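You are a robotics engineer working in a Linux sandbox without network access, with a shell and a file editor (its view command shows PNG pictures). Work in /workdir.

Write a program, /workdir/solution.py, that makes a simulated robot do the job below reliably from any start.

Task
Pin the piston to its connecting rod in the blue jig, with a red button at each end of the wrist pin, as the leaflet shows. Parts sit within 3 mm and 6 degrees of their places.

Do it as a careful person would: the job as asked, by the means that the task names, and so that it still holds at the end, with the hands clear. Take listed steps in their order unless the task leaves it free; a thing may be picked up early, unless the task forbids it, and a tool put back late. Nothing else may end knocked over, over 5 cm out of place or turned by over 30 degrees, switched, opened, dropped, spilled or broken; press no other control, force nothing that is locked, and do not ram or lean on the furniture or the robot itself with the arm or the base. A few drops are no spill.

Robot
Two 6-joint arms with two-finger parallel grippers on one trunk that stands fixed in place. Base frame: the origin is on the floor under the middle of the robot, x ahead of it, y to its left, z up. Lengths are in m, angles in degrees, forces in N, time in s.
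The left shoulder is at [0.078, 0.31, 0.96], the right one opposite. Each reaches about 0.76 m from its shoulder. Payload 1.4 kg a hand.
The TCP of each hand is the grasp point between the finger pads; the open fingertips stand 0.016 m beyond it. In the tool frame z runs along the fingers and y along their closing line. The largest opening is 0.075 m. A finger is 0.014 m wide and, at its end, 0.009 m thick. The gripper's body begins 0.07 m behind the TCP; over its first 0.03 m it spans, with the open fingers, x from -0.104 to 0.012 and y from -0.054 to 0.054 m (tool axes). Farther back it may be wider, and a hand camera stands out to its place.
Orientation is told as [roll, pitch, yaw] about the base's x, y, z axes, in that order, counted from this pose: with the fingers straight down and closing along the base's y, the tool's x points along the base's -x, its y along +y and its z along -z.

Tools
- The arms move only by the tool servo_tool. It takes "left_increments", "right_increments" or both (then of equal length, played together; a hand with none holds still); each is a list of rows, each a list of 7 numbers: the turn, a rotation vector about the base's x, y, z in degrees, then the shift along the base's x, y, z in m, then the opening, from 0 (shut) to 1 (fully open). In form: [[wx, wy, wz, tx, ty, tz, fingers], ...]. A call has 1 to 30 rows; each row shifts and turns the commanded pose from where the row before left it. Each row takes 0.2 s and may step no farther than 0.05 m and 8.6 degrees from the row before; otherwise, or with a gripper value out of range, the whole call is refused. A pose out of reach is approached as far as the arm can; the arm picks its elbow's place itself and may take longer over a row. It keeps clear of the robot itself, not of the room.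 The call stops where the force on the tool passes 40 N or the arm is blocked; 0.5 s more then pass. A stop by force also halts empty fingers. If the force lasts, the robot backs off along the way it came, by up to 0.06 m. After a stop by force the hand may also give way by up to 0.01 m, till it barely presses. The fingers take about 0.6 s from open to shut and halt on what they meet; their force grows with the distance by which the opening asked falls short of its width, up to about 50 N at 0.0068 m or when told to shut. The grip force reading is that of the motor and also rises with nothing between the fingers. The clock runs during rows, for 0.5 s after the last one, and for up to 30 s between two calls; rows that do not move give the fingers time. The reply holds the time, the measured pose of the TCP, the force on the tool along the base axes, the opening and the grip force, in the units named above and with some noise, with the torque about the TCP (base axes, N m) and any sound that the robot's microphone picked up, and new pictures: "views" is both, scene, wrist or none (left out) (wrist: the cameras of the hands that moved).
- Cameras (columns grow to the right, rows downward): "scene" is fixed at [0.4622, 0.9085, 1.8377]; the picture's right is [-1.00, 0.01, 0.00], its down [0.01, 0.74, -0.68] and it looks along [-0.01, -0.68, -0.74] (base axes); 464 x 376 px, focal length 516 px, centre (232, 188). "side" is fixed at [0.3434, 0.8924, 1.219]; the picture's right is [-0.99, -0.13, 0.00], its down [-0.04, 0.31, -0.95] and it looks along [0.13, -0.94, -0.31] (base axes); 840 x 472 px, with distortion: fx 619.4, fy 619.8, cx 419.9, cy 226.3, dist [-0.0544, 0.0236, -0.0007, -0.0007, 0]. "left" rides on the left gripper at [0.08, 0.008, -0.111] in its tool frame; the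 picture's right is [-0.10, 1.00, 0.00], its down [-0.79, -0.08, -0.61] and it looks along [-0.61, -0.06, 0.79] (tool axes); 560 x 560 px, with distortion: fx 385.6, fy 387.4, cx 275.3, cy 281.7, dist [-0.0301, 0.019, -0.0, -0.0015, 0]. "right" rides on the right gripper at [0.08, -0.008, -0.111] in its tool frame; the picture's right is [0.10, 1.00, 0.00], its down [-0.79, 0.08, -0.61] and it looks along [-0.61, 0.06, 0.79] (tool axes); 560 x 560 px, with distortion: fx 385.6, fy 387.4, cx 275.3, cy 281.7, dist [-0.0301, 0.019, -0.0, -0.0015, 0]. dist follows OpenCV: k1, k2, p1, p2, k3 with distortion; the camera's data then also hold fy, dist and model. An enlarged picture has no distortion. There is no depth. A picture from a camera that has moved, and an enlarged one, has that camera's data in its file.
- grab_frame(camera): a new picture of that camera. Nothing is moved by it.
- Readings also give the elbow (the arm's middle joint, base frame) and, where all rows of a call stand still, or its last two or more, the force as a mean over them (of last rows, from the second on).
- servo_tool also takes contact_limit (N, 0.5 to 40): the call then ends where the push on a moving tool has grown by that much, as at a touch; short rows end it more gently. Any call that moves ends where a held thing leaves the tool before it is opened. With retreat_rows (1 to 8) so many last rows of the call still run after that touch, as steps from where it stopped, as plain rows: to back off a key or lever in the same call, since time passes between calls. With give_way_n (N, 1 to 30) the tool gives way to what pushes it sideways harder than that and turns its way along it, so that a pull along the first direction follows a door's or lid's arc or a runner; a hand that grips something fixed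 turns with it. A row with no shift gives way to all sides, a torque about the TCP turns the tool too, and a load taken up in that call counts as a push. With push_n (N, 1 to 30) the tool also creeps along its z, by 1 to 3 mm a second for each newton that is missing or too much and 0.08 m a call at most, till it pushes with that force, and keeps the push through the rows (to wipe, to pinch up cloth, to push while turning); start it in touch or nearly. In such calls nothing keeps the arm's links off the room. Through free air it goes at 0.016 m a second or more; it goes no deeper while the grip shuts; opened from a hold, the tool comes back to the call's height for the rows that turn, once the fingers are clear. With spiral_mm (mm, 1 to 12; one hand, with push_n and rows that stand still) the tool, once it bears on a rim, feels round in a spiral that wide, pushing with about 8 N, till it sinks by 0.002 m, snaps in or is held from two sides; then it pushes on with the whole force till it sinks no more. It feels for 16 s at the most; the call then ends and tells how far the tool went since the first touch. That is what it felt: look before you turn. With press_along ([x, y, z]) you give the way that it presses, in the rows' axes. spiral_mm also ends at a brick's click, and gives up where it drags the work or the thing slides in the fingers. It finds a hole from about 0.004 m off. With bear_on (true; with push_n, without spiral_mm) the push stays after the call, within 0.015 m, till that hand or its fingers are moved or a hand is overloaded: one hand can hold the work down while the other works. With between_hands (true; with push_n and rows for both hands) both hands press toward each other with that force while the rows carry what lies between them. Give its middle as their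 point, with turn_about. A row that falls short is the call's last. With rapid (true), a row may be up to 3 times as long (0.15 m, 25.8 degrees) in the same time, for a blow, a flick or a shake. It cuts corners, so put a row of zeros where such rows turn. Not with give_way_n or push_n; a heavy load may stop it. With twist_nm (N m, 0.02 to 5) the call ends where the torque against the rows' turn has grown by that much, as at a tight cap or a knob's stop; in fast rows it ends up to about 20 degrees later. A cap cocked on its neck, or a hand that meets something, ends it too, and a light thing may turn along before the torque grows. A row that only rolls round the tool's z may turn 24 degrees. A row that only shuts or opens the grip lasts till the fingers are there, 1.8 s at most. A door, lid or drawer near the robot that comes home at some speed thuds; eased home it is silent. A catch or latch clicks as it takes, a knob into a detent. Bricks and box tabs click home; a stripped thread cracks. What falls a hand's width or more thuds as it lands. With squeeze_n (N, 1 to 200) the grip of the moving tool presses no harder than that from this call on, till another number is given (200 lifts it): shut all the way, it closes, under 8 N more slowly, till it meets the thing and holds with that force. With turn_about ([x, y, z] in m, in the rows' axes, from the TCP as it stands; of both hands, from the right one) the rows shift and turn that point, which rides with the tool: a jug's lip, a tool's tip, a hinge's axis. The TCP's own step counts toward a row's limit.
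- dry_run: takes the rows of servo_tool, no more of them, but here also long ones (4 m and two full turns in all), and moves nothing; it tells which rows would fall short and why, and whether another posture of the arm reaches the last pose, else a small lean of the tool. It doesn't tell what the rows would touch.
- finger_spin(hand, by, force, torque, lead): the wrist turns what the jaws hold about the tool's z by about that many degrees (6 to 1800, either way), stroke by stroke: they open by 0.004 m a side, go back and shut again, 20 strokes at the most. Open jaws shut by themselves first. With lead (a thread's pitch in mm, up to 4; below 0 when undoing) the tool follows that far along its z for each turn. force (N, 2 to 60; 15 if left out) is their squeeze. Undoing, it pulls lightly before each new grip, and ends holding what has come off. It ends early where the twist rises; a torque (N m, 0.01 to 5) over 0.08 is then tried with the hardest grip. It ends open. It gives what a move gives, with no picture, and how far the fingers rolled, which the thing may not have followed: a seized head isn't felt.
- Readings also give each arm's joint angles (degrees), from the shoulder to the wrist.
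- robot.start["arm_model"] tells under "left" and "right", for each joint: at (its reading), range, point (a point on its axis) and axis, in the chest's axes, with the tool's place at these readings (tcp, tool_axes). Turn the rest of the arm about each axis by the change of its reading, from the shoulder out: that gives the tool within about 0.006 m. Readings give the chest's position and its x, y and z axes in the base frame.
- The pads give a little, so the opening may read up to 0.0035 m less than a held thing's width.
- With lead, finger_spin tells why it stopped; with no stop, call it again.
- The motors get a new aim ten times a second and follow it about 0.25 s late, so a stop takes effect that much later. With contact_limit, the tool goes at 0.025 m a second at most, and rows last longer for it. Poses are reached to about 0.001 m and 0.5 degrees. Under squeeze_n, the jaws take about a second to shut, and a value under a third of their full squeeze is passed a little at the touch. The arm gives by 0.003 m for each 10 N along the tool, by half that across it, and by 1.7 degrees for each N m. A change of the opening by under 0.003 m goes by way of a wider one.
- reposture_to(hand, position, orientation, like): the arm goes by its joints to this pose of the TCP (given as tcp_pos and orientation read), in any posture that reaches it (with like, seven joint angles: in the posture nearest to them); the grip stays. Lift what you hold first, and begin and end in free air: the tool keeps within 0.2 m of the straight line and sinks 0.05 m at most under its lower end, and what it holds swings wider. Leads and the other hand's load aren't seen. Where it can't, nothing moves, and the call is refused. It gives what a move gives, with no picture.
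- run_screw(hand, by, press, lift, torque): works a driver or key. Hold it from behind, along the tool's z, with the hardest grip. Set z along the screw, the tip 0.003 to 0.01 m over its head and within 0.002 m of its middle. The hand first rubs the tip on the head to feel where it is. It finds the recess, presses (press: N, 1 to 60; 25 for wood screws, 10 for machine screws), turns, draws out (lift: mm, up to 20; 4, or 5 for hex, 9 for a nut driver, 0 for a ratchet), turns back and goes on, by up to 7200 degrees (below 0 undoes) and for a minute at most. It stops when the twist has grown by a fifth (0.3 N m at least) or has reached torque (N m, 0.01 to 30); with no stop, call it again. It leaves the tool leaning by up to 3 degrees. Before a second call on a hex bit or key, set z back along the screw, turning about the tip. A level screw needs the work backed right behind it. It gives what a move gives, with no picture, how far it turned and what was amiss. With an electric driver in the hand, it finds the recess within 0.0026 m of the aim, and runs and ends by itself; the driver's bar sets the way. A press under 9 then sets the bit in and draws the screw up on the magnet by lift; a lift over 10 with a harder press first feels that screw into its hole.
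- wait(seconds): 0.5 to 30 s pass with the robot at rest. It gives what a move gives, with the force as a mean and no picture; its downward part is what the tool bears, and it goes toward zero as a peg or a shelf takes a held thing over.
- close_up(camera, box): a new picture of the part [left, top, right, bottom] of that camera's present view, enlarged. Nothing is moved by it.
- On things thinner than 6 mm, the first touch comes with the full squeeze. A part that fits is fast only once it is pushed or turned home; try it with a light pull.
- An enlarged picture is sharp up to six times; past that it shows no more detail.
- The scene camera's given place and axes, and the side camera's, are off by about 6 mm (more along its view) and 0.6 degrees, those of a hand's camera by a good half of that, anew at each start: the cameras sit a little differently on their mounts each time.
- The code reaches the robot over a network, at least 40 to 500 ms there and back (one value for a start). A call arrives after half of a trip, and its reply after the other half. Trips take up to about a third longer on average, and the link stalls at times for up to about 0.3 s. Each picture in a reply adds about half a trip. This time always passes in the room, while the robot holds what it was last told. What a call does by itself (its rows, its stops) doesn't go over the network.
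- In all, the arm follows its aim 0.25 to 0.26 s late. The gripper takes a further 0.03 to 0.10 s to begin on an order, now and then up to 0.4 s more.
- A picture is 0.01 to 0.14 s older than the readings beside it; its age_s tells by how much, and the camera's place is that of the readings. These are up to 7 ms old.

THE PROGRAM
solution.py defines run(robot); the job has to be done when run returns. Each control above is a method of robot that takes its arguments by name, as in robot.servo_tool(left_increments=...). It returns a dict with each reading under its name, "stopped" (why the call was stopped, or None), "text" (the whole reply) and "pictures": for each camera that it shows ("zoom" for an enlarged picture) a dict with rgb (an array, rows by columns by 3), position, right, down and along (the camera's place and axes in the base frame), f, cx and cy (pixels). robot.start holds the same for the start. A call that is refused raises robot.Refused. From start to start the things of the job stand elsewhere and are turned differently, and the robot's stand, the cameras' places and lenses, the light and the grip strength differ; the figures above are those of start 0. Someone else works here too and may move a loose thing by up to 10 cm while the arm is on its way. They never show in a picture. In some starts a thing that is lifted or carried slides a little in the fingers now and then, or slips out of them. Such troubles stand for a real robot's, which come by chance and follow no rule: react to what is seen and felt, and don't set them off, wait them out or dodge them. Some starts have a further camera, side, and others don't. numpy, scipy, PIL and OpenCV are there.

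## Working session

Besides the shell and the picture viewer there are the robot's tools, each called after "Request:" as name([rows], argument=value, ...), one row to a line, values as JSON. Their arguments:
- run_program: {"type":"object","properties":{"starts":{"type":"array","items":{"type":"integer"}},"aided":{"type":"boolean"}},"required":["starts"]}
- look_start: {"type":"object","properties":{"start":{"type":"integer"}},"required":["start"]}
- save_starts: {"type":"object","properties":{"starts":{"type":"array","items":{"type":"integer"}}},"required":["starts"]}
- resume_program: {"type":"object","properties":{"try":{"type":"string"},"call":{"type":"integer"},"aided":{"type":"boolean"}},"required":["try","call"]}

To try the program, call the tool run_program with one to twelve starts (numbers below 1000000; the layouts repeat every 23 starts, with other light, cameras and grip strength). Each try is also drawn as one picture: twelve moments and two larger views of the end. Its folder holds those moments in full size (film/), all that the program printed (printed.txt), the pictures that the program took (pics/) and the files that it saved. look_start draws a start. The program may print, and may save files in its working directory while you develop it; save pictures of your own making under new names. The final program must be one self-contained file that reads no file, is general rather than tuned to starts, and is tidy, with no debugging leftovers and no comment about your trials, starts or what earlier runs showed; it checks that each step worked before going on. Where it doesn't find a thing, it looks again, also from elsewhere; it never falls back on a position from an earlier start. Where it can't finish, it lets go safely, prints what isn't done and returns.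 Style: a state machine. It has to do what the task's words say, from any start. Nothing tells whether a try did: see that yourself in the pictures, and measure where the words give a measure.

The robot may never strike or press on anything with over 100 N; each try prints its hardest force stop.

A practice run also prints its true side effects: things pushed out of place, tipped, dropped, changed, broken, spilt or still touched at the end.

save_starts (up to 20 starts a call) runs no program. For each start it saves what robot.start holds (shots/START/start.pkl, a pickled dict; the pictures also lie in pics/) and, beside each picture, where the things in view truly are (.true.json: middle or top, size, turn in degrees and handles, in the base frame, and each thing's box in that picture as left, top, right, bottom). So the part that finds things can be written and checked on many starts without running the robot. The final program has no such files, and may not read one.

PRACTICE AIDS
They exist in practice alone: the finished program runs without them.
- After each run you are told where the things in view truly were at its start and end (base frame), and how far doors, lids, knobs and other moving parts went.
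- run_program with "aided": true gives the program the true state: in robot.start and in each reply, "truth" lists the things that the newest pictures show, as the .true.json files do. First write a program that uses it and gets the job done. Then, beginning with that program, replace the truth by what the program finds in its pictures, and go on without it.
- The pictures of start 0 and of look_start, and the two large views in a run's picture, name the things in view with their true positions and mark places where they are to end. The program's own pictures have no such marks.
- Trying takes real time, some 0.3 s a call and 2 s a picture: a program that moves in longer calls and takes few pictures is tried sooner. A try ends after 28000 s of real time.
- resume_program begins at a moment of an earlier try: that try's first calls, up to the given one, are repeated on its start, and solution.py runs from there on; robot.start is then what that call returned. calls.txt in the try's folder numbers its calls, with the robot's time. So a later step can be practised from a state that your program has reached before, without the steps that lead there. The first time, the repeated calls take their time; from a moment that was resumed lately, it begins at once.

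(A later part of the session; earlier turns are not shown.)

```bash
cd /workdir; cat src/50_world.py; cat src/45_arm.py
```

```text
# ---------------------------------------------------------------- the workplace

TABLE = 0.73
REGION = np.array([(0.2, -0.55), (0.8, 0.6)])  # the part of the table that the arms can touch
REACH = 0.69
PLINTH = (0.16, 0.93)  # front and top of the plate on which the arms stand
CELL = 0.01
SURVEYS = [[(0.36, 0.18, 1.02, -25, -28), (0.47, 0.28, 0.975, -80, -21), (0.34, 0.07, 0.99, 35, -22), (0.26, 0.11, 1.0, -20, 0),
            (0.28, 0.26, 1.02, 0, -12)],
           [(0.40, 0.10, 1.00, -15, -20), (0.42, 0.33, 1.00, -60, -15), (0.38, 0.14, 0.99, 55, -15), (0.27, 0.08, 0.98, -10, -5),
            (0.27, 0.36, 1.0, -10, 0)]]
REST = (0.24, 0.33, 1.01, 0, -12)  # these are the left hand's; the right hand's are their mirror images


def stance(arm, x, y, z, course, lean):
    g = 1 if arm.side == 'left' else -1
    return tool((x, g * y, z), g * course, lean)


def level(T, z=TABLE):
    return pose([*T[:2, 3], z], turn(Z, heading(T[:3, 0])))


class Thing(Node):
    def __init__(self, kind, T):
        super().__init__(T, kind.shape)
        self.kind, self.fitted, self.missing = kind, False, False
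        self.shown = self.quality = 0.0

    @property
    def doubtful(self):
        """Whether the last views show enough of its place, and too little of it there."""
        return self.shown > 0.25 and self.quality < (0.66 if self.kind.lookalikes and not self.fitted else 0.6 if self.parent else 0.42)


class Ground:
    """Where the table is bare, and how far each place is from things that are not known by name."""

    def __init__(self, views, things):
        self.size = np.rint((REGION[1] - REGION[0]) / CELL).astype(int) + 1
        cells = lattice(*REGION, CELL, TABLE)
        seen = np.array([view.sees(cells, things) for view in views])
        self.bare = (seen & self.wood(views, cells)).any(0).reshape(self.size)
        self.bare = ndimage.binary_opening(self.bare, np.ones((2, 2)))
        covered = self.footprints(things)
        self.bare |= covered
        on_table = self.footprint(cells[ndimage.binary_opening(self.bare, iterations=2).ravel()])
        unknown = ~self.bare & ~ndimage.binary_dilation(covered)
        solid = ndimage.binary_opening(seen.any(0).reshape(self.size) & unknown & np.maximum.accumulate(on_table, 0), np.ones((2, 2)))
        self.open = on_table.any(1, keepdims=True) & np.maximum.accumulate(self.bare[::-1], 0)[::-1]
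        self.clutter = ndimage.binary_dilation(ndimage.binary_opening(solid, np.ones((3, 3))))
        self.covered = seen.any(0).reshape(self.size) & ~self.bare
        depth, layers = ndimage.distance_transform_edt(solid), []
        fringe = ndimage.binary_dilation(self.clutter & solid, np.ones((3, 3)), 9, unknown)  # low clutter may go on where it is hidden
        for k in range(32):
            points = cells[solid.ravel()] + k * CELL * Z
            solid[solid] = ~(np.array([view.sees(points) for view in views]) & self.wood(views, points)).any(0)
            layers.append(solid & (k < 10 + 1.5 * depth) | fringe & (k < 4))
        self.wall = REGION[0, 1] + CELL * ((self.bare.sum(0) > 5).argmax() - 0.5)
        self.room = (ndimage.distance_transform_edt(~np.stack(layers, 2)) - 0.5) * CELL

    @staticmethod
    def wood(views, points):
        return np.array([view.sample(view.colour('wood'), view.project(points)) > 0.5 for view in views])

    def index(self, points):
        return np.moveaxis((points - [*REGION[0], TABLE]) / CELL, -1, 0)

    def footprint(self, points):
        mask = np.zeros(self.size, np.uint8)
        return cv2.fillConvexPoly(mask, cv2.convexHull(np.rint(self.index(points)[1::-1].T).astype(np.int32)), 1) > 0

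    def footprints(self, things):
        return np.any([self.footprint(apply(t.T, t.shape.corners)) for t in things], 0)

    def read(self, grid, points):
        return ndimage.map_coordinates(grid.astype(float), self.index(points)[:grid.ndim], order=1, mode='nearest')

    def distance(self, points):
        """How far the points are from clutter, from the wall at the table's right end and from the plinth."""
        return np.min([self.read(self.room, points), points[:, 1] - self.wall, (points[:, ::2] - PLINTH).max(1)], 0)


class World:
    """The arms and the things on the table, kept up to date with the hands' cameras."""

    def __init__(self, robot):
        self.robot, self.belief = robot, Belief()
        self.arms = [Arm(robot, self.belief, side) for side in ('left', 'right')]
        self.things, self.ground, self.last_seen = [], None, {}

    def other(self, arm):
        return self.arms[arm is self.arms[0]]

    def all(self, kind):
        return [thing for thing in self.things if thing.kind is kind]

    @property
    def jig(self):
        return self.all(JIG)[0]

    def add(self, kind, T):
        thing = Thing(kind, T)
        self.things.append(thing)
        self.set_down(thing, T)
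        return thing

    def set_down(self, thing, T, doubt=spread([8, 8, 3], 5)):
        thing.parent, thing.value = None, level(T) if thing.kind.levels else T
        self.belief.reset(thing, spread([30, 30, 0.2], [0.05, 0.05, 10]) if thing.kind.levels else doubt)

    def take(self, arm, thing, seen, grip):
        """The fingers have shut on a thing that was seen at a pose, and have drawn it straight between them."""
        T, closing = inv(arm.hand.T) @ seen, grip[:3, 1]
        middle = apply(T, grip[:3, 3])
        R = swing(T[:3, :3] @ closing, Y) @ T[:3, :3]
        thing.parent, thing.value = arm.hand, pose(middle * [1, 0, 1] - R @ grip[:3, 3], R)
        self.belief.reset(thing, hinged(spread([2, 0.6, 2], [1.5, 4, 1.5]), thing.value[:3, 3]))
        arm.held, arm.bearing = thing, True

    def doubt(self, part):
        """Allow for a part having slid in the fingers or been nudged."""
        for thing in self.things:
            if thing.parent is not None:
                self.belief.loosen(thing, hinged(spread([1, 0.15, 1], [0.4, 2, 0.4]), thing.value[:3, 3]))
            elif thing is part and thing.kind is PIN and abs(thing.T[2, 2]) > 0.98:  # more surely upright than its rims can show
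                thing.value = pose(thing.p, swing(thing.T[:3, 2], np.sign(thing.T[2, 2]) * Z) @ thing.T[:3, :3])
                self.belief.loosen(thing, spread([1.5, 1.5, 0.3], 0.3), keep=(1, 1, 1, 0, 0, 0))
            elif thing is part:
                self.belief.loosen(thing, spread([1.5, 1.5, 0.3], 1.5))
            elif thing.fitted:
                self.belief.loosen(thing, spread([0.3, 0.3, 0.1], 0.3))

    def forget(self, thing):
        self.last_seen[thing.kind] = apply(thing.T, thing.shape.middle)
        self.things.remove(thing)
        self.belief.drop(thing)

    def picture(self, arm, focus=None, radius=0.085):
        """A view from the arm's camera, enlarged about a point if one is given."""
        other = self.other(arm)
        screens = [arm.hand, other.hand, Node(pose(), Balls(other.balls(other.q)[-23:] + [0, 0, 0, 0.004]))]
        if focus is None:
            picture = self.robot.grab_frame(camera=arm.side)['pictures'][arm.side]
            arm.read_picture(picture)
            return View(picture, arm.camera, screens, arm.tint)
        lens = self.robot.start['pictures'][arm.side]
        q, size = apply(inv(arm.camera.T), focus), np.array(lens['rgb'].shape[1::-1])
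        half = np.clip(lens['f'] * radius / q[2], size.min() / 10, size.min() / 2)
        centre = np.clip([lens['cx'], lens['cy']] + lens['f'] * q[:2] / q[2], half, size - half)
        box = np.rint([*(centre - half), *(centre + half)]).astype(int).tolist()
        picture = self.robot.close_up(camera=arm.side, box=box)['pictures']['zoom']
        arm.read_picture(picture)
        return View(picture, arm.camera, screens, arm.tint, (focus, 1.25 * radius))

    def cells(self, kind, others, low=REGION[0], high=REGION[1]):
        """The places between low and high where a thing of this kind could lie."""
        table = lattice(np.maximum(low, REGION[0]), np.minimum(high, REGION[1]), kind.pitch, TABLE)
        cells = [table]
        for stand in others if not kind.levels else ():
            near = table[np.linalg.norm(table - apply(stand.T, stand.shape.middle), axis=1) < stand.shape.radius]
            cells += [near[stand.distance(near + (z - 1) * MM * Z) < 0] + z * MM * Z for z in stand.kind.levels]
        cells = np.vstack(cells)
        for thing in others:
            core = cells + kind.heights.mean() * Z
            near = np.flatnonzero(np.linalg.norm(core - apply(thing.T, thing.shape.middle), axis=1) < thing.shape.radius)
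            cells = np.delete(cells, near[thing.distance(core[near]) < (-0.007 if thing.kind.levels else 0.004)], 0)
        around = cells[:, None] + ring(circle(min(kind.shape.radius, 0.06) + 0.012, 10), 0)
        ground = self.ground
        allowed = ground.open & ~ground.clutter if kind in (PIN, BUTTON) else ndimage.binary_dilation(ground.open, np.ones((1, 11)))
        within_reach = cdist(cells[:, :2], [arm.chain.points[0, :2] for arm in self.arms]).min(1) < REACH
        return cells[within_reach & (ground.read(ground.covered, around).mean(1) < 0.6) & (ground.read(allowed, cells) > 0.5)]

    def search(self, views, kind):
        """The best match for a thing that lies anywhere, or leans on something near where it was last seen."""
        matches = [find(views, kind, self.cells(kind, self.things), self.things)]
        if matches[0][0] < 0.66 and kind in self.last_seen:
            centre, pitch = self.last_seen[kind][:2], max(kind.pitch, 0.005)
            spots = np.vstack([lattice(centre - 0.16, centre + 0.16, pitch, TABLE + z) for z in np.arange(0.009, 0.11, pitch)])
            for thing in self.things:
                spots = spots[thing.distance(spots) > 0.004]
            matches.append(find(views, kind, spots, self.things, search=tumbled))
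        return max(matches, key=lambda found: found[0])

    # ------------------------------------------------------------ the survey

    def snapshot(self, arm):
        """A view that stays valid when the arm has moved on."""
        view = self.picture(arm)
        hand = Node(arm.hand.value, arm.hand.shape, arm.joints.under(arm.base))
        self.belief.reset(hand, SLACK)
        view.camera, view.screens = arm.camera.under(hand), [hand] + [screen.frozen() for screen in view.screens[1:]]
        if arm.tint is None:
            arm.tint = view.tint
            self.belief.fit([view], [hand])
        return view

    def sight_jig(self, views):
        """Find the jig in single views, as the cameras' places are only roughly known at first."""
        belief, cells = self.belief, lattice(*REGION, JIG.pitch, TABLE)
        sights = [(quality, inv(view.camera.T) @ T, view) for view in views
                  for quality, T in [find([view], JIG, cells, doubt=spread([10, 10, 15], 3), count=2)] if quality]
        sights.sort(key=lambda sight: -sight[0])
        if not sights or sights[0][0] < 0.45:
            raise Setback('the jig was not seen')
        jig = self.add(JIG, sights[0][2].camera.T @ sights[0][1])
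        prior = belief.save()
        for quality, T, view in sights:
            before, tries = belief.save(), []
            for aligned in (False, True):
                if aligned:
                    belief.align(jig, view.camera, T)
                tries.append((agreement(belief.fit([view], [jig], prior=before if aligned else None), 0.05), belief.save()))
                belief.restore(before)
                if tries[0][0] > max(quality, 0.6):
                    break
            belief.restore(max(tries + [(0.6, before)], key=lambda t: t[0])[1])
        belief.fit(views, [jig], prior=prior)
        return prior

    def take_stock(self, views):
        """Find the things that are missing from the list in the views of a survey."""
        belief = self.belief
        if self.things:
            prior = belief.save()
            for view in views:
                self.correct([view])
            belief.P = prior[1]
            for thing in self.correct(views, prior):
                if not thing.fitted and thing.kind is not JIG:
                    self.forget(thing)
            prior = None
        else:
            prior = self.sight_jig(views)
        for kinds in ((STRIP, ROD, PISTON, CRADLE), (BUTTON, BUTTON, PIN)):
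            self.ground = Ground(views, self.things)
            for kind in kinds:
                if len(self.all(kind)) < kinds.count(kind):
                    quality, T = self.search(views, kind)
                    if quality > 0.54:
                        self.add(kind, T)
            belief.fit(views, self.things, self.things, prior=prior and belief.extended(prior))
            prior = None
        self.ground = Ground(views, self.things)
        for view in views:
            belief.drop(view.screens[0])

    # ------------------------------------------------------------ keeping track

    def correct(self, views, prior=None):
        """Fit all things to the views; returns those that are plainly not where they were thought to be."""
        belief, bodies, astray = self.belief, list(self.things), []
        before, hands = belief.save(), [arm.hand for arm in self.arms if arm.held]
        while True:
            if prior or len(views) == 1:
                outlines = belief.fit(views, bodies, self.things, prior=prior)
            else:
                for view in sorted(views, key=lambda view: any(view.camera.parent is thing.parent for thing in self.things)):
                    belief.fit([view], bodies + hands, self.things, reaches=(9, 4))
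                outlines = belief.fit(views, bodies + hands, self.things, reaches=(5, 3), prior=before)
            for body in bodies:
                own = [o for o in outlines if o.body is body]
                body.shown, body.quality = sum(o.share for o in own), agreement(own)
                if body.parent:
                    body.quality = min([body.quality] + [o.agreement() + 0.05 for o in own if o.share > 0.3])
                body.missing &= body.quality < 0.6
            worst = min((b for b in bodies if b.doubtful), key=lambda b: b.quality - bool(b.parent), default=None)
            if worst is None:
                return astray
            belief.restore(before)
            bodies.remove(worst)
            astray.append(worst)

    def refit(self, thing, views):
        """Try the ways in which a thing may have shifted on the spot or in the fingers; tells whether one fits."""
        belief, before, T, tries = self.belief, self.belief.save(), thing.value, []
        doubt, slips = spread(4, 7), [pose()]
        if thing.parent:
            down, doubt = -thing.parent.T[2, :3] * [1, 0, 1], hinged(spread([4, 0.5, 4], [2, 7, 2]), T[:3, 3])
            slips = [pose(slide * down, turn(Y, sag)) for sag in (0, 12, -12, 25, -25, 40, -40) for slide in (0, 0.009, 0.018)]
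        guesses = [(T, 0 * doubt, 0.07)] + [(slip @ T, doubt, 0) for slip in slips]
        guesses += [(T @ other, doubt, 0) for other in thing.kind.lookalikes if not thing.fitted]
        for thing.value, doubt, head_start in guesses:
            belief.loosen(thing, doubt)
            quality = agreement(belief.fit(views, [thing], self.things), 0.05) + head_start
            tries.append((quality * (thing.kind is PIN or hue(views, thing, thing.kind, ()) > 0.4), belief.save()))
            belief.restore(before)
            if tries[-1][0] > 0.72:
                break
        quality, state = max(tries, key=lambda t: t[0])
        belief.restore(state if quality > 0.53 else before)
        return quality > 0.53

    def retrace(self, thing, views):
        """Look for a thing that has moved, first close by and then farther off."""
        if self.refit(thing, views):
            return True
        if thing.parent or thing.fitted:
            return False
        others = [t for t in self.things if t is not thing]
        quality, T = find(views, thing.kind, self.cells(thing.kind, others, thing.p[:2] - 0.13, thing.p[:2] + 0.13), others)
        if quality < 0.52:
            return False
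        self.set_down(thing, T)
        self.belief.fit(views, [thing], self.things)
        return True

    def likeliest(self, thing, poses, views):
        """Put a thing at that one of some poses which the views bear out best."""
        def support(T):
            thing.value = T
            outlines = [o for o in (Outline(view, thing, self.things) for view in views) if len(o) >= 8]
            for o in outlines:
                o.search(3 * o.grain)
            return sum(o.share * (o.agreement() - 0.5) for o in outlines)

        self.set_down(thing, max(poses, key=support), spread([0.5, 0.5, 1.5], 1))

    def look(self, *views):
        """Bring the state up to date; returns the things that were not found."""
        before, astray = self.belief.save(), self.correct(views)
        if any(thing.parent or thing.kind is JIG for thing in astray):
            self.belief.restore(before)
            for arm in self.arms:
                self.belief.loosen(arm.hand, 9 * SLACK)
            for thing in self.things:
                self.belief.loosen(thing, spread([1.5, 1.5, 0.3], 0.3))
            astray = self.correct(views)
        for thing in astray:
            thing.missing = thing.kind is not JIG and not self.retrace(thing, views)
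        return [thing for thing in astray if thing.missing]


# ---------------------------------------------------------------- an arm

PLAY = np.radians([0.18, 0.95, 0.49, 0.5, 0.36, 0.28])  # how far the aim has to lead a joint to overcome its friction
SHAKE = np.outer(np.linspace(2.3, 0.85, 12) * (-1) ** np.arange(12), PLAY * [1, 1, -1, -1, 1, 1])  # dies away in the middle of that play
LEVERS = np.array([0.55, 0.55, 0.55, 0.4, 0.35, 0.33])  # roughly how far the hand goes for each radian
STIFFNESS = np.array([80, 80, 80, 10, 10, 10.0])  # N m per radian
SLACK = spread(1.3, 0.2)
FULL_OPENING = 75.0
DOWN = np.diag([-1.0, 1, -1])  # the tool's axes with the fingers straight down


def tool(p, course, lean):
    """A hand's pose: fingers down, then leaned (below 0: pointing ahead) and turned to a course."""
    return pose(p, turn(Z, course) @ turn(Y, lean) @ DOWN)


def camera_pose(picture):
    return pose(picture['position'], square_up(np.c_[picture['right'], picture['down'], picture['along']]))


def string(a, b, radius, count):
    return np.c_[np.linspace(a, b, count), np.full(count, radius)]


@functools.lru_cache(maxsize=32)
def hand_balls(width):
    """Points and balls on the gripper, its camera and the wrist, in the tool frame."""
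    h, balls = width / 2, []
    for z in (16, 11, 5.7, -1, -9, -18, -27, -36, -46, -54, -61):
        back, inner, outer = (np.interp(z, (-61, -46, 5.7, 16), row) for row in ((-98, -94, -33, -9), (2, 2, 0.5, 0), (26, 26, 9, 9)))
        balls += [(x, g * (h + y), z, 0) for g in (1, -1) for y in (inner, outer) for x in np.linspace(back, 6.5, 3 + int(-back / 16))]
    balls += [(x, y, -62, 7) for x in np.linspace(-92, 4, 7) for y in np.linspace(-h - 16, h + 16, 5)]
    balls += [(x, y, -85, 16) for x in np.linspace(-90, -2, 5) for y in (-40, 0, 40)]
    return np.vstack([balls, string((20, 0, -118), (70, 0, -118), 7, 5), string((88, -8, -118), (88, 8, -118), 16, 2),
                      string((-44, 0, -120), (-44, 0, -185), 34, 3)]) * MM


class Arm:
    """One arm: where its hand truly is, and how to move it despite its soft, sticky joints."""

    def __init__(self, robot, belief, side):
        self.robot, self.belief, self.side, self.chain = robot, belief, side, Chain(robot.start, side)
        self.base = Node(pose())
        self.joints = Joints(self.chain, self.base)
        self.hand = Node(pose(), None, self.joints)
        self.camera = Node(pose(), None, self.hand)
        belief.reset(self.base, spread(2.5, 0.2))
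        belief.reset(self.joints, np.diag(np.radians([0.7, 1.2, 1.8, 2, 1.8, 2]) ** 2))
        belief.reset(self.hand, SLACK)
        belief.reset(self.camera, spread(3, 0.45))
        self.held, self.bearing, self.tint, self.mount, self.samples = None, False, None, pose(), 0
        self.read(robot.start)
        self.read_picture(robot.start['pictures'][side])
        self.camera.value = self.mount
        self.aim, self.bias, self.opening = self.q, np.zeros(6), FULL_OPENING

    @property
    def q(self):
        return self.joints.q

    @property
    def touching(self):
        return abs(self.force[2] + (self.held.kind.weight if self.bearing else 0)) > 2.8 or np.linalg.norm(self.force[:2]) > 12

    def read(self, reply):
        self.width, self.force = reply[self.side + '_width'] / MM, np.array(reply[self.side + '_contact_force'])
        self.leaning = any(self.side in line and 'leant' in line for line in reply.get('text', '').splitlines())
        self.hand.shape = hand_shape(round(2 * self.width) / 2)
        self.fresh, self.free = True, False
        R = Rotation.from_euler('xyz', reply[self.side + '_orientation'], degrees=True).as_matrix()
        self.arrive(self.chain.inverse(pose(reply[self.side + '_tcp_pos'], R @ DOWN))[0])

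    def read_picture(self, picture):
        """The camera's place in a picture tells the joints' positions with less noise than the readings do."""
        camera = camera_pose(picture)
        if self.fresh:
            self.fresh, self.samples = False, self.samples + 1
            self.mount = moved(self.mount, gap(self.mount, inv(self.chain.forward(self.q)[0]) @ camera) / self.samples)
        q = self.chain.inverse(camera @ inv(self.mount))[0]
        self.learn(self.q - q)
        self.arrive(q)

    def learn(self, miss):
        """Let the aim lead the joints by more where they have stayed short of it in free air."""
        if self.free:
            excess = self.bias + 0.8 * miss
            self.bias = np.clip(excess, -0.008, 0.008)
            self.aim = self.aim - (excess - self.bias)

    def arrive(self, q):
        """The farther the joints have gone, the less is known of how the arm and its load hang."""
        keep, self.joints.q = np.exp(-abs(q - self.q).sum() / 0.5), q
        self.hand.value = moved(pose(), keep * gap(pose(), self.hand.value))
        load = 1 + self.held.kind.weight / 2 if self.held else 1
        self.belief.loosen(self.hand, (1 - keep ** 2) * load * SLACK + spread(0.15, 0.025), keep)
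        self.belief.loosen(self.joints, (1 - keep ** 2) * np.radians(0.06) ** 2 * np.eye(6))
        self.belief.loosen(self.camera, spread(0.03, 0.005))
        if self.held:
            self.belief.loosen(self.held, (1 - keep ** 2) * hinged(spread([2, 0.1, 2], [0.4, 2, 0.4]), self.held.value[:3, 3]))

    def solve(self, T):
        """The joint readings that put the hand at T, and their margin (degrees)."""
        return self.chain.inverse(inv(self.base.T) @ T @ inv(self.hand.value), self.joints.value)

    def pose_at(self, q):
        return self.base.T @ self.chain.forward(q + self.joints.value)[0] @ self.hand.value

    def link_balls(self, q):
        points = apply(self.base.T, self.chain.forward(q + self.joints.value)[1])
        return np.vstack([string(points[1], points[2], 0.05, 5)[1:], string(points[2], points[3], 0.045, 6), string(points[3], points[4], 0.042, 3)])

    def balls(self, q, width=None):
        balls = hand_balls(round(self.width if width is None else width))
        return np.vstack([np.c_[apply(self.pose_at(q), balls[:, :3]), balls[:, 3]], self.link_balls(q)])

    def give(self, q, force, point):
        """How far the aim has to lead the joints to exert a force at a point of the tool frame."""
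        T, points, axes = self.chain.forward(q + self.joints.value)
        return np.cross(axes, apply(T, point) - points) @ force / STIFFNESS

    def sag(self, q, lead):
        """How far the hand hangs from an aim that leads the joints by so much."""
        return np.linalg.norm(self.pose_at(q + lead)[:3, 3] - self.pose_at(q)[:3, 3])

    def lead(self, q):
        """The lead at which the joints would rest at q without friction."""
        if not self.bearing:
            return self.bias
        return self.bias + self.give(q, self.held.kind.weight * Z, apply(self.held.value, self.held.kind.balance))

    def ease(self, q):
        """The part of a heavy load's lead that is left to the joints' friction at rest, as a long lead is taken for a blocked arm."""
        lead = self.lead(q) - self.bias
        return 0.7 * ramp(self.sag(q, lead), 0.04, 0.05) * np.clip(lead / 3, -PLAY, PLAY)

    def drive(self, aims, opening=None):
        self.opening = self.opening if opening is None else opening
        aims = np.clip(aims, *(self.chain.limits + np.radians([1, -1])).T)
        poses, rows = [self.chain.forward(q)[0] for q in (self.aim, *aims)], []
        for step in map(gap, poses, poses[1:]):
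            parts = 1 + int(max(np.linalg.norm(step[:3]) / 0.048, np.linalg.norm(step[3:]) / 0.145))
            rows += [[*np.degrees(step[3:] / parts).tolist(), *(step[:3] / parts).tolist(), float(self.opening / FULL_OPENING)]] * parts
        for last in range(len(rows) % 30 or 30, len(rows) + 1, 30):
            reply = self.robot.servo_tool(**{self.side + '_increments': rows[max(last - 30, 0):last]}, give_way_n=30)
            self.read(reply)
            if reply['stopped'] or 'out of reach' in reply['text']:
                self.read(self.robot.wait(seconds=1))
                self.aim = self.q + (self.bias if reply['stopped'] and self.touching else self.lead(self.q))
                raise Setback(f"the {self.side} arm was stopped: {reply['stopped'] or 'out of reach'}")
        self.aim = aims[-1]

    def follow(self, stations, pace=30.0, opening=None, force=None, point=(0, 0, 0)):
        """Go smoothly through joint positions at up to pace mm a row, and shake off the joints' friction at the end.

        With a force the hand is expected to touch something, and presses on it at a point of the tool frame."""
        stations = np.array([self.q, *stations])
        marks = np.r_[0, np.cumsum(np.linalg.norm(np.diff(stations, axis=0) * LEVERS, axis=1) + 1e-9)]
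        part = np.linspace(0, 1, 3 + int(1.5 * marks[-1] / (pace * MM)))
        path = np.stack([np.interp(marks[-1] * part ** 2 * (3 - 2 * part), marks, joint) for joint in stations.T], 1)
        push = 0 if force is None else self.give(path[-1], np.asarray(force, float), point)
        way, aims = np.zeros(6), []
        for last, q in zip(path, path[1:]):
            way = np.clip(way + (q - last) / np.radians(0.3), -1, 1)
            aims.append(q + self.lead(q) + way * PLAY)
        rest = path[-1] + self.lead(path[-1]) + push
        self.drive([*aims, *(rest + SHAKE), rest, rest - self.ease(path[-1])], opening)
        miss = path[-1] - self.q
        if self.leaning or force is None and self.touching and np.linalg.norm(miss * LEVERS) > 0.025:
            self.drive(aims[len(aims) // 2:][::-1])
            raise Setback(f'the {self.side} arm has met something')
        self.free = force is None and not self.touching
        self.learn(miss)

    def nudge(self, T, force=None, point=(0, 0, 0)):
        """A short, exact move of the hand to T."""
        q, margin = self.solve(T)
        if margin < 0:
            raise Setback(f'the {self.side} arm cannot reach its aim')
        self.follow([q], 8, force=force, point=point)

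    def press(self, force, point=(0, 0, 0)):
        """Exert a force from where the hand stands."""
        self.follow([self.q], force=force, point=point)

    def set_fingers(self, width):
        """Work the fingers while the arm stays as it is."""
        self.drive([self.q + self.lead(self.q) - self.ease(self.q) + 0.03 * (-1) ** k * PLAY for k in range(8)], width)
```

```bash
cd /workdir; cat src/10_geom.py src/20_shapes.py
```

```text
import copy
import functools
import itertools

import cv2
import numpy as np
from scipy import ndimage
from scipy.spatial.distance import cdist
from scipy.spatial.transform import Rotation

MM = 1e-3
X, Y, Z = np.eye(3)


class Setback(Exception):
    """A step did not go as meant."""


# ---------------------------------------------------------------- poses

def unit(v):
    return v / np.maximum(np.linalg.norm(v, axis=-1, keepdims=True), 1e-12)


def turn(axis, degrees):
    return cv2.Rodrigues(unit(np.asarray(axis, float)) * np.radians(degrees))[0]


def rotvec(R):
    return Rotation.from_matrix(R).as_rotvec()


def square_up(R):
    u, _, vt = np.linalg.svd(R)
    return u @ vt


def pose(p=(0, 0, 0), R=None):
    T = np.eye(4)
    T[:3, 3] = p
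    if R is not None:
        T[:3, :3] = R
    return T


def inv(T):
    return pose(-T[:3, :3].T @ T[:3, 3], T[:3, :3].T)


def apply(T, points):
    return np.asarray(points) @ T[:3, :3].T + T[:3, 3]


def moved(T, step):
    """T shifted by step[:3] and turned by step[3:] about its own origin."""
    step = np.r_[step, np.zeros(6 - len(step))]
    return pose(T[:3, 3] + step[:3], cv2.Rodrigues(step[3:])[0] @ T[:3, :3])


def gap(A, B):
    """The step that takes pose A to pose B."""
    return np.r_[B[:3, 3] - A[:3, 3], rotvec(B[:3, :3] @ A[:3, :3].T)]


def swing(a, b):
    """The smallest rotation that takes direction a to direction b."""
    axis = np.cross(a, b)
    if np.linalg.norm(axis) < 1e-9:
        return np.eye(3) if a @ b > 0 else turn(np.cross(a, [0.6, 0.48, 0.64]), 180)
    return turn(axis, np.degrees(np.arctan2(np.linalg.norm(axis), a @ b)))


def angle(a, b):
    return np.degrees(np.arccos(np.clip(unit(a) @ unit(b), -1, 1)))


def heading(v):
    return np.degrees(np.arctan2(v[1], v[0]))


def wrap(degrees, period=360):
    return (degrees + period / 2) % period - period / 2


def spread(shift_mm, turn_degrees):
    """A covariance of a pose from its standard deviations."""
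    return np.diag(np.r_[np.ones(3) * shift_mm * MM, np.radians(np.ones(3) * turn_degrees)] ** 2)


def hinged(cov, lever):
    """The same covariance for an origin that lies at lever from the centre of the turns."""
    J = np.eye(6)
    J[:3, 3:] = np.cross(np.eye(3), lever).T
    return J @ cov @ J.T


# ---------------------------------------------------------------- shapes

def circle(r, n=48, centre=(0, 0), span=None):
    a = np.arange(n) * 2 * np.pi / n if span is None else np.radians(np.linspace(*span, n))
    return np.c_[centre[0] + r * np.cos(a), centre[1] + r * np.sin(a)]


def rectangle(x0, x1, y0, y1, r=0.0):
    if r == 0:
        return np.array([[x1, y1], [x0, y1], [x0, y0], [x1, y0]], float)
    corners = rectangle(x0 + r, x1 - r, y0 + r, y1 - r)
    return np.vstack([circle(r, 4, c, (90 * i, 90 * i + 90)) for i, c in enumerate(corners)])


def ring(outline, level, axis=2):
    return np.insert(np.asarray(outline, float), axis, level, axis=1)


class Shape:
    """Edges for matching pictures and convex solids for hiding and clearance. Built in mm."""

    def __init__(self, skin=-0.3):
        self.skin = skin * MM
        self.edge_list, self.solid_list, self.corner_list = [], [], []

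    def loft(self, rings, edges=True, solid=True):
        P = np.array(rings, float) * MM
        Q = np.roll(P, -1, 1)
        area = np.cross(P[0] - P[0].mean(0), Q[0] - P[0].mean(0)).sum(0)
        sign = np.sign(area @ (P[-1].mean(0) - P[0].mean(0)))
        sides = unit(sign * np.cross(Q[1:] - P[:-1], P[1:] - Q[:-1]))
        cap = np.broadcast_to(unit(sign * area), (1, *P.shape[1:]))
        N = np.concatenate([-cap, sides, cap])
        if edges:
            for group in ((P, Q, N[:-1], N[1:]), (P[:-1], P[1:], np.roll(sides, 1, 1), sides)):
                self.edge_list.append(np.stack(group, -2).reshape(-1, 4, 3))
        if solid:
            normals = np.vstack([N[0, :1], N[-1, :1], sides.reshape(-1, 3)])
            self.solid_list.append(np.c_[normals, (P.reshape(-1, 3) @ normals.T).max(0)])
            self.corner_list.append(P.reshape(-1, 3))
        return self

    def prism(self, outline, low, high, axis=2, **flags):
        return self.loft([ring(outline, low, axis), ring(outline, high, axis)], **flags)

    def box(self, x0, x1, y0, y1, z0, z1, r=0.0, **flags):
        if r == 0:
            return self.prism(rectangle(x0, x1, y0, y1), z0, z1, **flags)
        steps = [(r * (1 - np.sin(a)), r * (1 - np.cos(a))) for a in np.radians([5, 30, 60, 90])]
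        levels = [(i, z0 + h) for i, h in steps] + [(i, z1 - h) for i, h in steps[::-1]]
        rings = [ring(rectangle(x0 + i, x1 - i, y0 + i, y1 - i, r - i), z) for i, z in levels]
        i = 0.45 * r
        return self.loft(rings, solid=False).box(x0 + i, x1 - i, y0 + i, y1 - i, z0 + i, z1 - i, edges=False)

    def lathe(self, profile, centre=(0, 0), axis=2, n=48, **flags):
        return self.loft([ring(circle(r, n, centre), h, axis) for r, h in profile], **flags)

    def line(self, points, normals, every=1):
        """An outline drawn on a face; one that tells little is matched only at every so many of its pieces."""
        P = np.array(points, float) * MM
        N = np.broadcast_to(normals, P.shape)
        self.edge_list.append(np.stack([P, np.roll(P, -1, 0), N, 0 * N], 1)[::every])
        return self

    def done(self):
        E = np.concatenate(self.edge_list)
        self.a, self.b, self.n1, self.n2 = E.transpose(1, 0, 2)
        self.drawn = ~self.n2.any(1)
        self.crease = (self.n1 * self.n2).sum(1) < np.cos(np.radians(33))
        self.planes = np.vstack(self.solid_list)
        self.firsts = np.cumsum([0] + [len(s) for s in self.solid_list[:-1]])
        self.corners = np.vstack(self.corner_list)
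        self.middle = (self.corners.min(0) + self.corners.max(0)) / 2
        self.radius = np.linalg.norm(self.corners - self.middle, axis=1).max()
        return self

    def facing(self, eye):
        """The edges that would show from the eye if nothing stood before them."""
        sight = unit(eye - (self.a + self.b) / 2)
        front1, front2 = (self.n1 * sight).sum(1), (self.n2 * sight).sum(1)
        return np.flatnonzero(np.where(self.drawn, front1 > 0.15, ((front1 > 0) != (front2 > 0)) | self.crease & (front1 > 0)))

    def distance(self, points):
        """A lower bound of the distance to the solids; negative inside."""
        d = points @ self.planes[:, :3].T - self.planes[:, 3]
        return np.maximum.reduceat(d, self.firsts, 1).min(1)

    def hides(self, points, eye, skin=0.15 * MM):
        """Whether the solids, shrunk by skin, stand between each point and the eye."""
        ray = eye - points
        along = np.clip(((self.middle - points) * ray).sum(1) / (ray * ray).sum(1), 0, 1)
        near = np.linalg.norm(points + along[:, None] * ray - self.middle, axis=1) < self.radius - min(skin, 0)
        hidden = np.zeros(len(points), bool)
        if near.any():
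            planes = self.planes.astype(np.float32)
            a = points[near].astype(np.float32) @ planes[:, :3].T - (planes[:, 3] - np.float32(skin))
            b = (self.planes[:, :3] @ eye - self.planes[:, 3] + skin).astype(np.float32)
            with np.errstate(divide='ignore', invalid='ignore'):
                t = a / (a - b)
            enter = np.maximum.reduceat(np.where(a > 0, np.where(b > 0, 2, t), 0), self.firsts, 1)
            leave = np.minimum.reduceat(np.where((b > 0) & (a <= 0), t, 1), self.firsts, 1)
            hidden[near] = (enter < leave).any(1)
        return hidden


class Balls:
    """A rough shape made of balls (x, y, z, radius; in m)."""

    skin = 0.0

    def __init__(self, balls):
        self.centres, self.radii = balls[:, :3], balls[:, 3]
        self.middle = self.centres.mean(0)
        self.radius = (np.linalg.norm(self.centres - self.middle, axis=1) + self.radii).max()

    def distance(self, points):
        return (np.linalg.norm(points[:, None] - self.centres, axis=2) - self.radii).min(1)

    def hides(self, points, eye, skin):
        ray, offset = points - eye, self.centres - eye
        square = (ray * ray).sum(1, keepdims=True)
        along = np.clip(ray @ offset.T / square, 0, 1)
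        return ((offset ** 2).sum(1) - along * (2 * ray @ offset.T - along * square) < self.radii ** 2).any(1)


# ---------------------------------------------------------------- the things (mm)

def piston_shape():
    """Origin on the pin's bore; x from crown to skirt, z along the bore."""
    s = Shape().lathe([(50.2, -38.2), (51, -37.4), (51, -18.6)], axis=0, n=72)
    for x in (-33.6, -32.2, -29.1, -27.7, -24.9, -21.0):
        s.line(ring(circle(51, 72), x, 0), ring(circle(1, 72), 0, 0), every=4)
    boss = [(-18.6, -19.1), (13.3, -19.1), (19.2, -13.2), (19.2, 13.2), (13.3, 19.1), (-18.6, 19.1)]
    for g in (1, -1):
        s.prism(boss, g * 13.1, g * 49.8)
        s.line(ring(circle(12.2), g * 49.8), g * Z).line(ring(circle(12.2), g * 13.1), -g * Z)
        outer, inner = (g * circle(r, 17, span=(-39.8, 39.8)) for r in (51, 46.4))
        s.prism(np.vstack([outer, inner[::-1]]), -18.6, 20.9, axis=0, solid=False)
        for k in range(0, 16, 4):
            s.prism([*outer[k:k + 5:2], 1.003 * inner[k + 4], 1.003 * inner[k]], -18.6, 20.9, axis=0, edges=False)
        arc = g * circle(51, 13, span=(-28, 28))
        patch = np.vstack([ring(arc, -14.1, 0), ring(arc[::-1], 17, 0)])
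        s.line(patch, unit(patch * [0, 1, 1]))
        for h in (1, -1):
            s.box(-18.6, 12.8, h * 19.1, h * 40, g * 26.4, g * 30.9)
    return s.done()


def rod_shape():
    """Origin in the middle of the small end; x towards the big end, z along the bores."""
    s = Shape().lathe([(15.9, -12), (17.2, -10.7), (17.2, 10.7), (15.9, 12)])
    side = np.vstack([circle(37, 12, span=(0, 55)), [(21, 44), (-21, 44)], circle(37, 12, span=(125, 180))])
    s.prism(np.vstack([side[:-1], -side[:-1]]) + [145.4, 0], -12, 12, solid=False)
    s.lathe([(37, -12), (37, 12)], centre=(145.4, 0), n=24, edges=False).box(124.4, 166.4, -44, 44, -12, 12, edges=False)
    flank = np.array([(12, 9), (100.3, 12.8), (118, 24.9)])
    s.prism(np.vstack([flank, flank[::-1] * [1, -1]]), -7.3, 7.3, solid=False)
    for part in (flank[:2], flank[1:]):
        s.prism(np.vstack([part, part[::-1] * [1, -1]]), -7.3, 7.3, edges=False)
    for g in (1, -1):
        for outline in (circle(12.2), circle(13.6), circle(28.1, 64, (145.4, 0))):
            s.line(ring(outline, g * 12), g * Z)
        s.line(ring([(26, -5.3), (98, -8.6), (98, 8.6), (26, 5.3)], g * 7.3), g * Z)
        s.lathe([(6, 166.4), (6, 174)], centre=(g * 36, 0), axis=0, n=6, edges=False)
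    return s.done()


def plug_shape(radius, half, chamfer, hole):
    s = Shape().lathe([(radius - chamfer, -half), (radius, chamfer - half), (radius, half - chamfer), (radius - chamfer, half)])
    return s.line(ring(circle(hole), half), Z).line(ring(circle(hole), -half), -Z).done()


def add_seat(s, top):
    """The pads and V-blocks on which the piston lies."""
    s.box(-19.3, 23.6, -20.7, 20.7, top, top + 2.8).box(-38, -19.8, -14.9, 14.9, top, top + 1.5)
    for g in (1, -1):
        s.prism([(g * 21.2, top), (g * 53.4, top), (g * 53.4, top + 30.1), (g * 50.6, top + 30.1)], -37.6, -20.1, axis=0)
    return s


def jig_shape():
    """Origin under the peg; x towards the platform for the big end."""
    s = add_seat(Shape().box(-59.3, 233.4, -61.3, 61.3, 0, 12.2, 1.5), 12.2)
    s.box(-49.5, -38.7, -29.5, 29.5, 12.2, 34.5, 1.5).box(117.6, 226.5, -51.4, 51.4, 12.2, 51.4, 1)
    for g in (1, -1):
        s.box(117.6, 226.5, g * 47.6, g * 51.3, 51.4, 57)
    s.lathe([(1.95, 15), (1.95, 23.1), (1.15, 23.9)], n=16)
    return s.line(ring(rectangle(127, 217.3, 21.5, 39.8), -51.4, 1), -Y).done()


def cradle_shape():
    return add_seat(Shape().box(-49.2, 34.4, -57.2, 57.2, 0, 7.6, 1.5), 7.6).done()


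def strip_shape():
    s = Shape().box(-68.6, 68.6, -20.9, 20.9, 0, 7.6, 1.5).lathe([(6.5, 7.6), (6.5, 21), (4.2, 22.7)], n=24)
    for x in (-47.8, 47.8):
        s.lathe([(1.9, 7.6), (1.9, 15), (1, 16)], centre=(x, 0), n=12)
    return s.done()


FINGER = np.array([(15, -4.7, 7.1, -0.25, 2.65), (-11.4, -28.8, 7.2, 0.8, 7.3), (-28, -42.2, 7.3, 1.5, 14.2),
                   (-45, -72, 8, 2, 26), (-61, -94, 8, 2, 26)])  # z, from x, to x, inner and outer face


@functools.lru_cache(maxsize=32)
def hand_shape(width):
    """The gripper in its tool frame; only the outline of the fingers' ends is matched."""
    s, h = Shape(skin=-1.5), width / 2
    for g in (1, -1):
        rings = [ring(rectangle(x0, x1, g * (h + inner), g * (h + outer)), z) for z, x0, x1, inner, outer in FINGER]
        s.loft(rings[:3], solid=False)
        for k in range(len(rings) - 1):
            s.loft(rings[k:k + 2], edges=False)
    s.edge_list = [E[E[:, :2, 2].max(1) > FINGER[2, 0] * MM + 1e-6] for E in s.edge_list]
    s.box(-98, 10, -h - 22, h + 22, -70, -55, edges=False).box(-104, 12, -54, 54, -100, -70, edges=False).done()
    s.crease[:] = False
    return s
```

```bash
cd /workdir; cat dev/h1.py; cat dev/wrap.py; cat dev/s25.py
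```

```text
exec(open('/workdir/dev/off.py').read())
ims=[]
for p in sorted(glob.glob('/workdir/runs/03[5-8]*/lk_*.pkl')):
    try: job,views=thaw(p)
    except Exception as e: continue
    if len(job.fitted)!=3 or len(views)!=2 or job.part.kind is not PIN or not np.isfinite(views[0].zone[1]): continue
    W,st=job.world,job.step; d=job.offset(st,job.part)[0]
    if job.part.parent is None: tag='IN '; pin=job.part
    elif d>st.mouth+0.02:
        tag='OUT'; W.look(*views); pin=W.add(PIN,job.place(st))
    else: continue
    def sup(T):
        pin.value=T; os_=[o for o in (Outline(v,pin,W.things) for v in views) if len(o)>=8]
        for o in os_: o.search(3*o.grain)
        return sum(o.share*(o.agreement()-0.5) for o in os_),agreement(os_),sum(o.share for o in os_)
    if tag=='IN ': W.look(*views)
    r=[(sup(job.place(st,x)),x) for x in np.arange(0,st.mouth,0.0015)]; b=max(r)
    print(p[-20:-4],tag,'best depth %.0f support %.2f agree %.2f share %.2f'%(b[1]*1e3,*b[0]),' at 0: %.2f %.2f %.2f'%r[0][0],flush=True)
    if len(ims)<16:
        for v in views:
            c=v.project(apply(job.place(st),[0,0,0.045])); h=0.025*v.f/np.linalg.norm(v.camera.p-job.place(st)[:3,3]); s=170/h
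            im=cv2.warpAffine(v.rgb,np.array([[-s,0,170+s*c[0]],[0,-s,170+s*c[1]]]),(340,340)); cv2.putText(im,tag,(4,20),0,.6,(255,255,0),2); ims.append(im)
sheet(ims,4,'/workdir/pics/a.png')


# ================================================================ development only
import pickle, json, os, time, traceback, io
cv2.setNumThreads(1)
np.set_printoptions(precision=1, suppress=True, linewidth=200)
U6=np.array([1e3,1e3,1e3,57.3,57.3,57.3])
OPT=OPTIONS
T0=time.time()
LOG=open('log.txt','w',buffering=1)
def log(*a): print(*a,file=LOG)
class Proxy:
    all_truth=[]
    def __init__(s,robot): s.r,s.start,s.n,s.Refused,s.truth,s.t=robot,robot.start,0,robot.Refused,[],0
    def __getattr__(s,name):
        f=getattr(s.r,name)
        def call(**kw):
            s.n+=1; rep=f(**kw); s.t=rep.get('t',s.t); s.last=rep
            if rep.get('pictures') and 'truth' in rep: s.truth=s.truth[-12:]+[(s.n,t) for t in rep['truth']]; s.all_truth.append((s.n,rep['truth']))
            if rep.get('stopped') or 'sound' in rep and rep['sound']: log('   !!',s.n,rep.get('stopped'),rep.get('sound'))
            if name in ('servo_tool','wait'):
                odd=[l for l in rep['text'].split('\n') if l and not l.startswith(('t:','left_','right_','chest','left joints allow','stops so far','right joints allow','truth'))]
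                if odd: log('   TEXT',s.n,' | '.join(odd)[:400])
            return rep
        return call
KINDS={k.name:k for k in (JIG,CRADLE,STRIP,PISTON,ROD,PIN,BUTTON)}
class Pk(pickle.Pickler):
    def persistent_id(s,o):
        if isinstance(o,Proxy): return ('robot',)
        if isinstance(o,Kind): return ('kind',o.name)
        if isinstance(o,Step): return ('step',STEPS.index(o))
        if isinstance(o,Shape):
            for k in KINDS.values():
                if k.shape is o: return ('shape',k.name)
        if isinstance(o,type) and globals().get(o.__name__) is o and o.__module__==Job.__module__: return ('class',o.__name__)
        if isinstance(o,functools._lru_cache_wrapper): return ('fwd',)
class Un(pickle.Unpickler):
    def persistent_load(s,p):
        return {'robot':lambda:s.robot,'kind':lambda n:KINDS[n],'shape':lambda n:KINDS[n].shape,'class':lambda n:globals()[n],'fwd':lambda:None,'step':lambda i:STEPS[i]}[p[0]](*p[1:])
def thaw(path,robot):
    u=Un(open(path,'rb')); u.robot=robot; job,state,n=u.load()
    robot.start=pickle.load(open(os.path.dirname(path)+'/start.pkl','rb')); robot.n=n
    for a in job.world.arms: a.joints.forward=functools.lru_cache(maxsize=32)(a.chain.forward)
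    fresh=Job(robot)
    for k,v in fresh.__dict__.items(): job.__dict__.setdefault(k,v)
    if isinstance(job.setbacks,int): job.setbacks=[0]*6
    for t in job.world.things: t.__dict__.setdefault('missing',False)
    if job.world.ground: job.world.ground.__dict__.setdefault('wall',REGION[0, 1] + CELL * ((job.world.ground.bare.sum(0) > 5).argmax() - 0.5))
    for k,v in fresh.world.__dict__.items(): job.world.__dict__.setdefault(k,v)
    for a,b in zip(job.world.arms,fresh.world.arms):
        for k,v in b.__dict__.items(): a.__dict__.setdefault(k,v)
    return job,state
def overlay(view,things,extra=()):
    im=view.rgb.copy()
    for b in (*things,*extra):
        o=Outline(view,b,things,500)
        for u in np.rint(o.pixels).astype(int): im[u[1],u[0]]=(0,255,0) if b in things else (255,255,0)
    return im
def true_err(W,b):
    R=W.robot; c=apply(b.T,[{PISTON:-0.0085,ROD:0.0835}.get(b.kind,0),0,0]); ts=[np.array(x['centre']) for n,x in R.truth if n>=R.n-1 and x['name'].endswith(b.kind.name)]
    return min((c-x for x in ts),key=np.linalg.norm)*1e3 if ts else None
def wrapm(cls,name):
    def deco(f):
        old=getattr(cls,name); g=lambda s,*a,**k: f(old,s,*a,**k); g.__name__=name; setattr(cls,name,g)
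    return deco
def save_views(W,views,tag=''):
    for i,v in enumerate(views): cv2.imwrite(f'v{W.robot.n:03d}_{i}{tag}.jpg',overlay(v,W.things,[a.hand for a in W.arms if a.camera is v.camera])[::-1,::-1,::-1],[1,88])
def keep_look(W,views,tag='lk'):
    raw=[v.rgb for v in views]; mem=[v.memory for v in views]
    for v in views: v.rgb,v.memory,v.unexplained=cv2.imencode('.png',v.rgb)[1],{},None
    with open(f'{tag}_{W.robot.n:03d}.pkl','wb') as f: Pk(f).dump(((JOB,views),None,W.robot.n))
    for v,r,m in zip(views,raw,mem): v.rgb,v.memory,v.unexplained=r,m,np.ones(r.shape[:2],np.float32)
@wrapm(World,'look')
def _(old,W,*views):
    keep_look(W,views); t=time.time(); lost=old(W,*views); save_views(W,views)
    log(f'  look #{W.robot.n} {time.time()-t:.1f}s',' '.join(f'{b.kind.name[:3]}{b.quality:.2f}/{b.shown:.1f}' for b in W.things if getattr(b,'shown',0)>0.05),'LOST '+str([b.kind.name for b in lost]) if lost else '',
        *(['err',true_err(W,JOB.part)] if W.robot.truth and JOB.part else []))
    return lost
@wrapm(World,'take_stock')
def _(old,W,views):
    keep_look(W,views,'sv'); t=time.time()
    try: old(W,views)
    finally: save_views(W,views,'s')
    log(f'  stock {time.time()-t:.0f}s',*[f'{b.kind.name} {b.p*1e3} up{angle(b.T[:3,2],Z):.0f};' for b in W.things])
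@wrapm(Job,'offset')
def _(old,J,step,part):
    r=old(J,step,part); log(f'    offset depth {r[0]*1e3:.1f} (mouth {step.mouth*1e3:.0f}) aside {r[1]*1e3} tilt {r[2]:.1f}'); return r
def tell(T):
    z=T[:3,2]; return '(%.2f %.2f lean %.0f to %.0f%s)'%(T[0,3],T[1,3],angle(z,-Z),heading(z),'' if T[2,0]<0 else ' back')
@wrapm(Planner,'route')
def _(old,P,*a,**k):
    t=time.time(); legs=old(P,*a,**k); log(f'  route {time.time()-t:.1f}s',' | '.join(f'{a.side[0]} w{g.width:.0f} {tell(A@g.T)}->{tell(B@g.T)}' for a,g,A,B in legs)); return legs
@wrapm(Planner,'way')
def _(old,P,arm,q):
    t=time.time(); r=old(P,arm,q); log(f'  way {arm.side[0]} {time.time()-t:.1f}s to {tell(arm.pose_at(q))} n{len(r[0])} lack {r[1]*1e3:.0f}'); return r
@wrapm(Arm,'follow')
def _(old,A,st,*a,**k):
    T=A.pose_at(st[-1]); g0=gap(A.hand.T,T)*U6
    try: old(A,st,*a,**k)
    finally:
        g=gap(A.hand.T,T)*U6; f=k.get('force')
        log(f'  move #{A.robot.n} {A.side[0]} want {g0[:3]} left {g[:3]} {np.linalg.norm(g[3:]):.1f}d bias {np.degrees(A.bias)} F {A.force}',*(['push',np.array(f,float)] if f is not None else []),f'w{A.width:.1f}')
        DATA.write(json.dumps([A.side,A.q.tolist(),A.aim.tolist(),f is not None,A.held.kind.name if A.bearing else None,A.held.value.tolist() if A.bearing else None,A.force.tolist(),A.robot.last[A.side+'_torque']])+'\n')
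DATA=open('moves.txt','w',buffering=1)
@wrapm(Job,'attempt')
def _(old,J,state):
    R=J.world.robot; log(f'== {state.__name__} #{R.n} t={R.t:.0f} cpu={time.process_time():.0f} step {len(J.fitted)}')
    with open(f'cp_{R.n}.pkl','wb') as f: Pk(f).dump((J,state.__name__,R.n))
    if [state.__name__,len(J.fitted)]==OPT.get('stop') or max(J.setbacks)>=OPT.get('setbacks',99) or time.time()-T0>OPT.get('minutes',999)*60: return None
    return old(J,state)
_print=print
def print(*a,**k):
    if 'file' not in k: _print('  >>',*a,file=LOG)
    _print(*a,**k)
def run(robot):
    global JOB
    R=Proxy(robot)
    try:
        if OPT.get('resume'): JOB,state=thaw(OPT['resume'],R)
        else: JOB,state=Job(R),'survey'
        pickle.dump(R.start,open('start.pkl','wb'))
        if OPT.get('script'): exec(open(OPT['script']).read(),globals())
        else: JOB.run(getattr(JOB,OPT.get('state') or state))
    except Exception: log(traceback.format_exc()); _print(traceback.format_exc()[-600:])
    json.dump(R.all_truth,open('truth.json','w')); log('end',R.n,R.t,time.process_time())
# test harness: lets a part fall on its way to the jig, or leaves the rod off centre
import fcntl
with open('/workdir/dev/ticket.txt','r+') as f:
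    fcntl.flock(f,fcntl.LOCK_EX); todo=json.load(f); MODE=todo.pop(0); f.seek(0); f.truncate(); json.dump(todo,f)
log('MODE',MODE); _print('test',MODE)
PENDING=[True]; INP=[False]
@wrapm(Job,'present')
def _(old,J):
    INP[0]=True
    try: return old(J)
    finally: INP[0]=False
@wrapm(Job,'go')
def _(old,J,arm,q,opening=None):
    if not (MODE[0]=='drop' and PENDING[0] and INP[0] and arm.held and len(J.fitted)==MODE[1]): return old(J,arm,q,opening)
    PENDING[0]=False
    follow=arm.follow
    def cut(st,*a,**k):
        del arm.follow
        st=np.array([arm.q,*st]); path=np.vstack([np.linspace(x,y,30) for x,y in zip(st,st[1:])])
        d=np.array([np.linalg.norm((arm.pose_at(x)[:3,3]-arm.pose_at(q)[:3,3])[:2]) for x in path])
        i=len(path)-1 if MODE[2]==0 else int(np.flatnonzero(d>MODE[2]).max(initial=0))
        follow(list(path[1:i+1:5])+[path[i]],*a,**k)
        log('  DROP at',arm.held.p*1e3)
        arm.bearing=False
        try: arm.set_fingers(min(arm.width+25,75))
        except Setback: pass
        J.world.robot.wait(seconds=1)
        raise Setback('test drop')
    arm.follow=cut
    return old(J,arm,q,opening)
@wrapm(Job,'check')
def _(old,J):
    if MODE[0]=='off' and PENDING[0] and len(J.fitted)==2:
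        PENDING[0]=False; J.accept(); return J.choose
    return old(J)
@wrapm(Job,'centre')
def _(old,J):
    if not (MODE[0]=='off' and PENDING[0]): return old(J)
    J.line_up(0,1.1*MM); J.arm.nudge(moved(J.aim(0),J.world.jig.T[:3,:3]@np.array([*MODE[1],0])*MM)); J.rest_part(); J.watch(); J.let_go(); return J.check
JOB.run(JOB.survey)
```

```bash
cd /workdir; ls runs | tail -30; for f in runs/04[67]*/log.txt; do echo -n "$f: "; awk '/^== /{st=$2; step=$NF} /look #/{ if (st=="check" && step==3) printf "%s ", $0 }' $f | grep -o "pin[0-9.]*/[0-9.]*" | tr '\n' ' '; echo; done
```

```text
044_start225
044_start226
044_start227
044_start228
044_start229
045_start214
046_start230
046_start231
046_start232
046_start233
046_start234
046_start238
046_start239
046_start240
046_start244
046_start250
046_start251
046_start273
047_start235
047_start236
047_start237
047_start241
047_start242
047_start243
047_start245
047_start246
047_start247
047_start248
047_start249
047_start252
runs/046_start230/log.txt: 
runs/046_start231/log.txt: 
runs/046_start232/log.txt: 
runs/046_start233/log.txt: 
runs/046_start234/log.txt: 
runs/046_start238/log.txt: 
runs/046_start239/log.txt: 
runs/046_start240/log.txt: 
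runs/046_start244/log.txt: 
runs/046_start250/log.txt: 
runs/046_start251/log.txt: 
runs/046_start273/log.txt: 
runs/047_start235/log.txt: pin0.72/1.0 
runs/047_start236/log.txt: 
runs/047_start237/log.txt: 
runs/047_start241/log.txt: 
runs/047_start242/log.txt: 
runs/047_start243/log.txt: 
runs/047_start245/log.txt: 
runs/047_start246/log.txt: 
runs/047_start247/log.txt: 
runs/047_start248/log.txt: 
runs/047_start249/log.txt: 
runs/047_start252/log.txt: 
```

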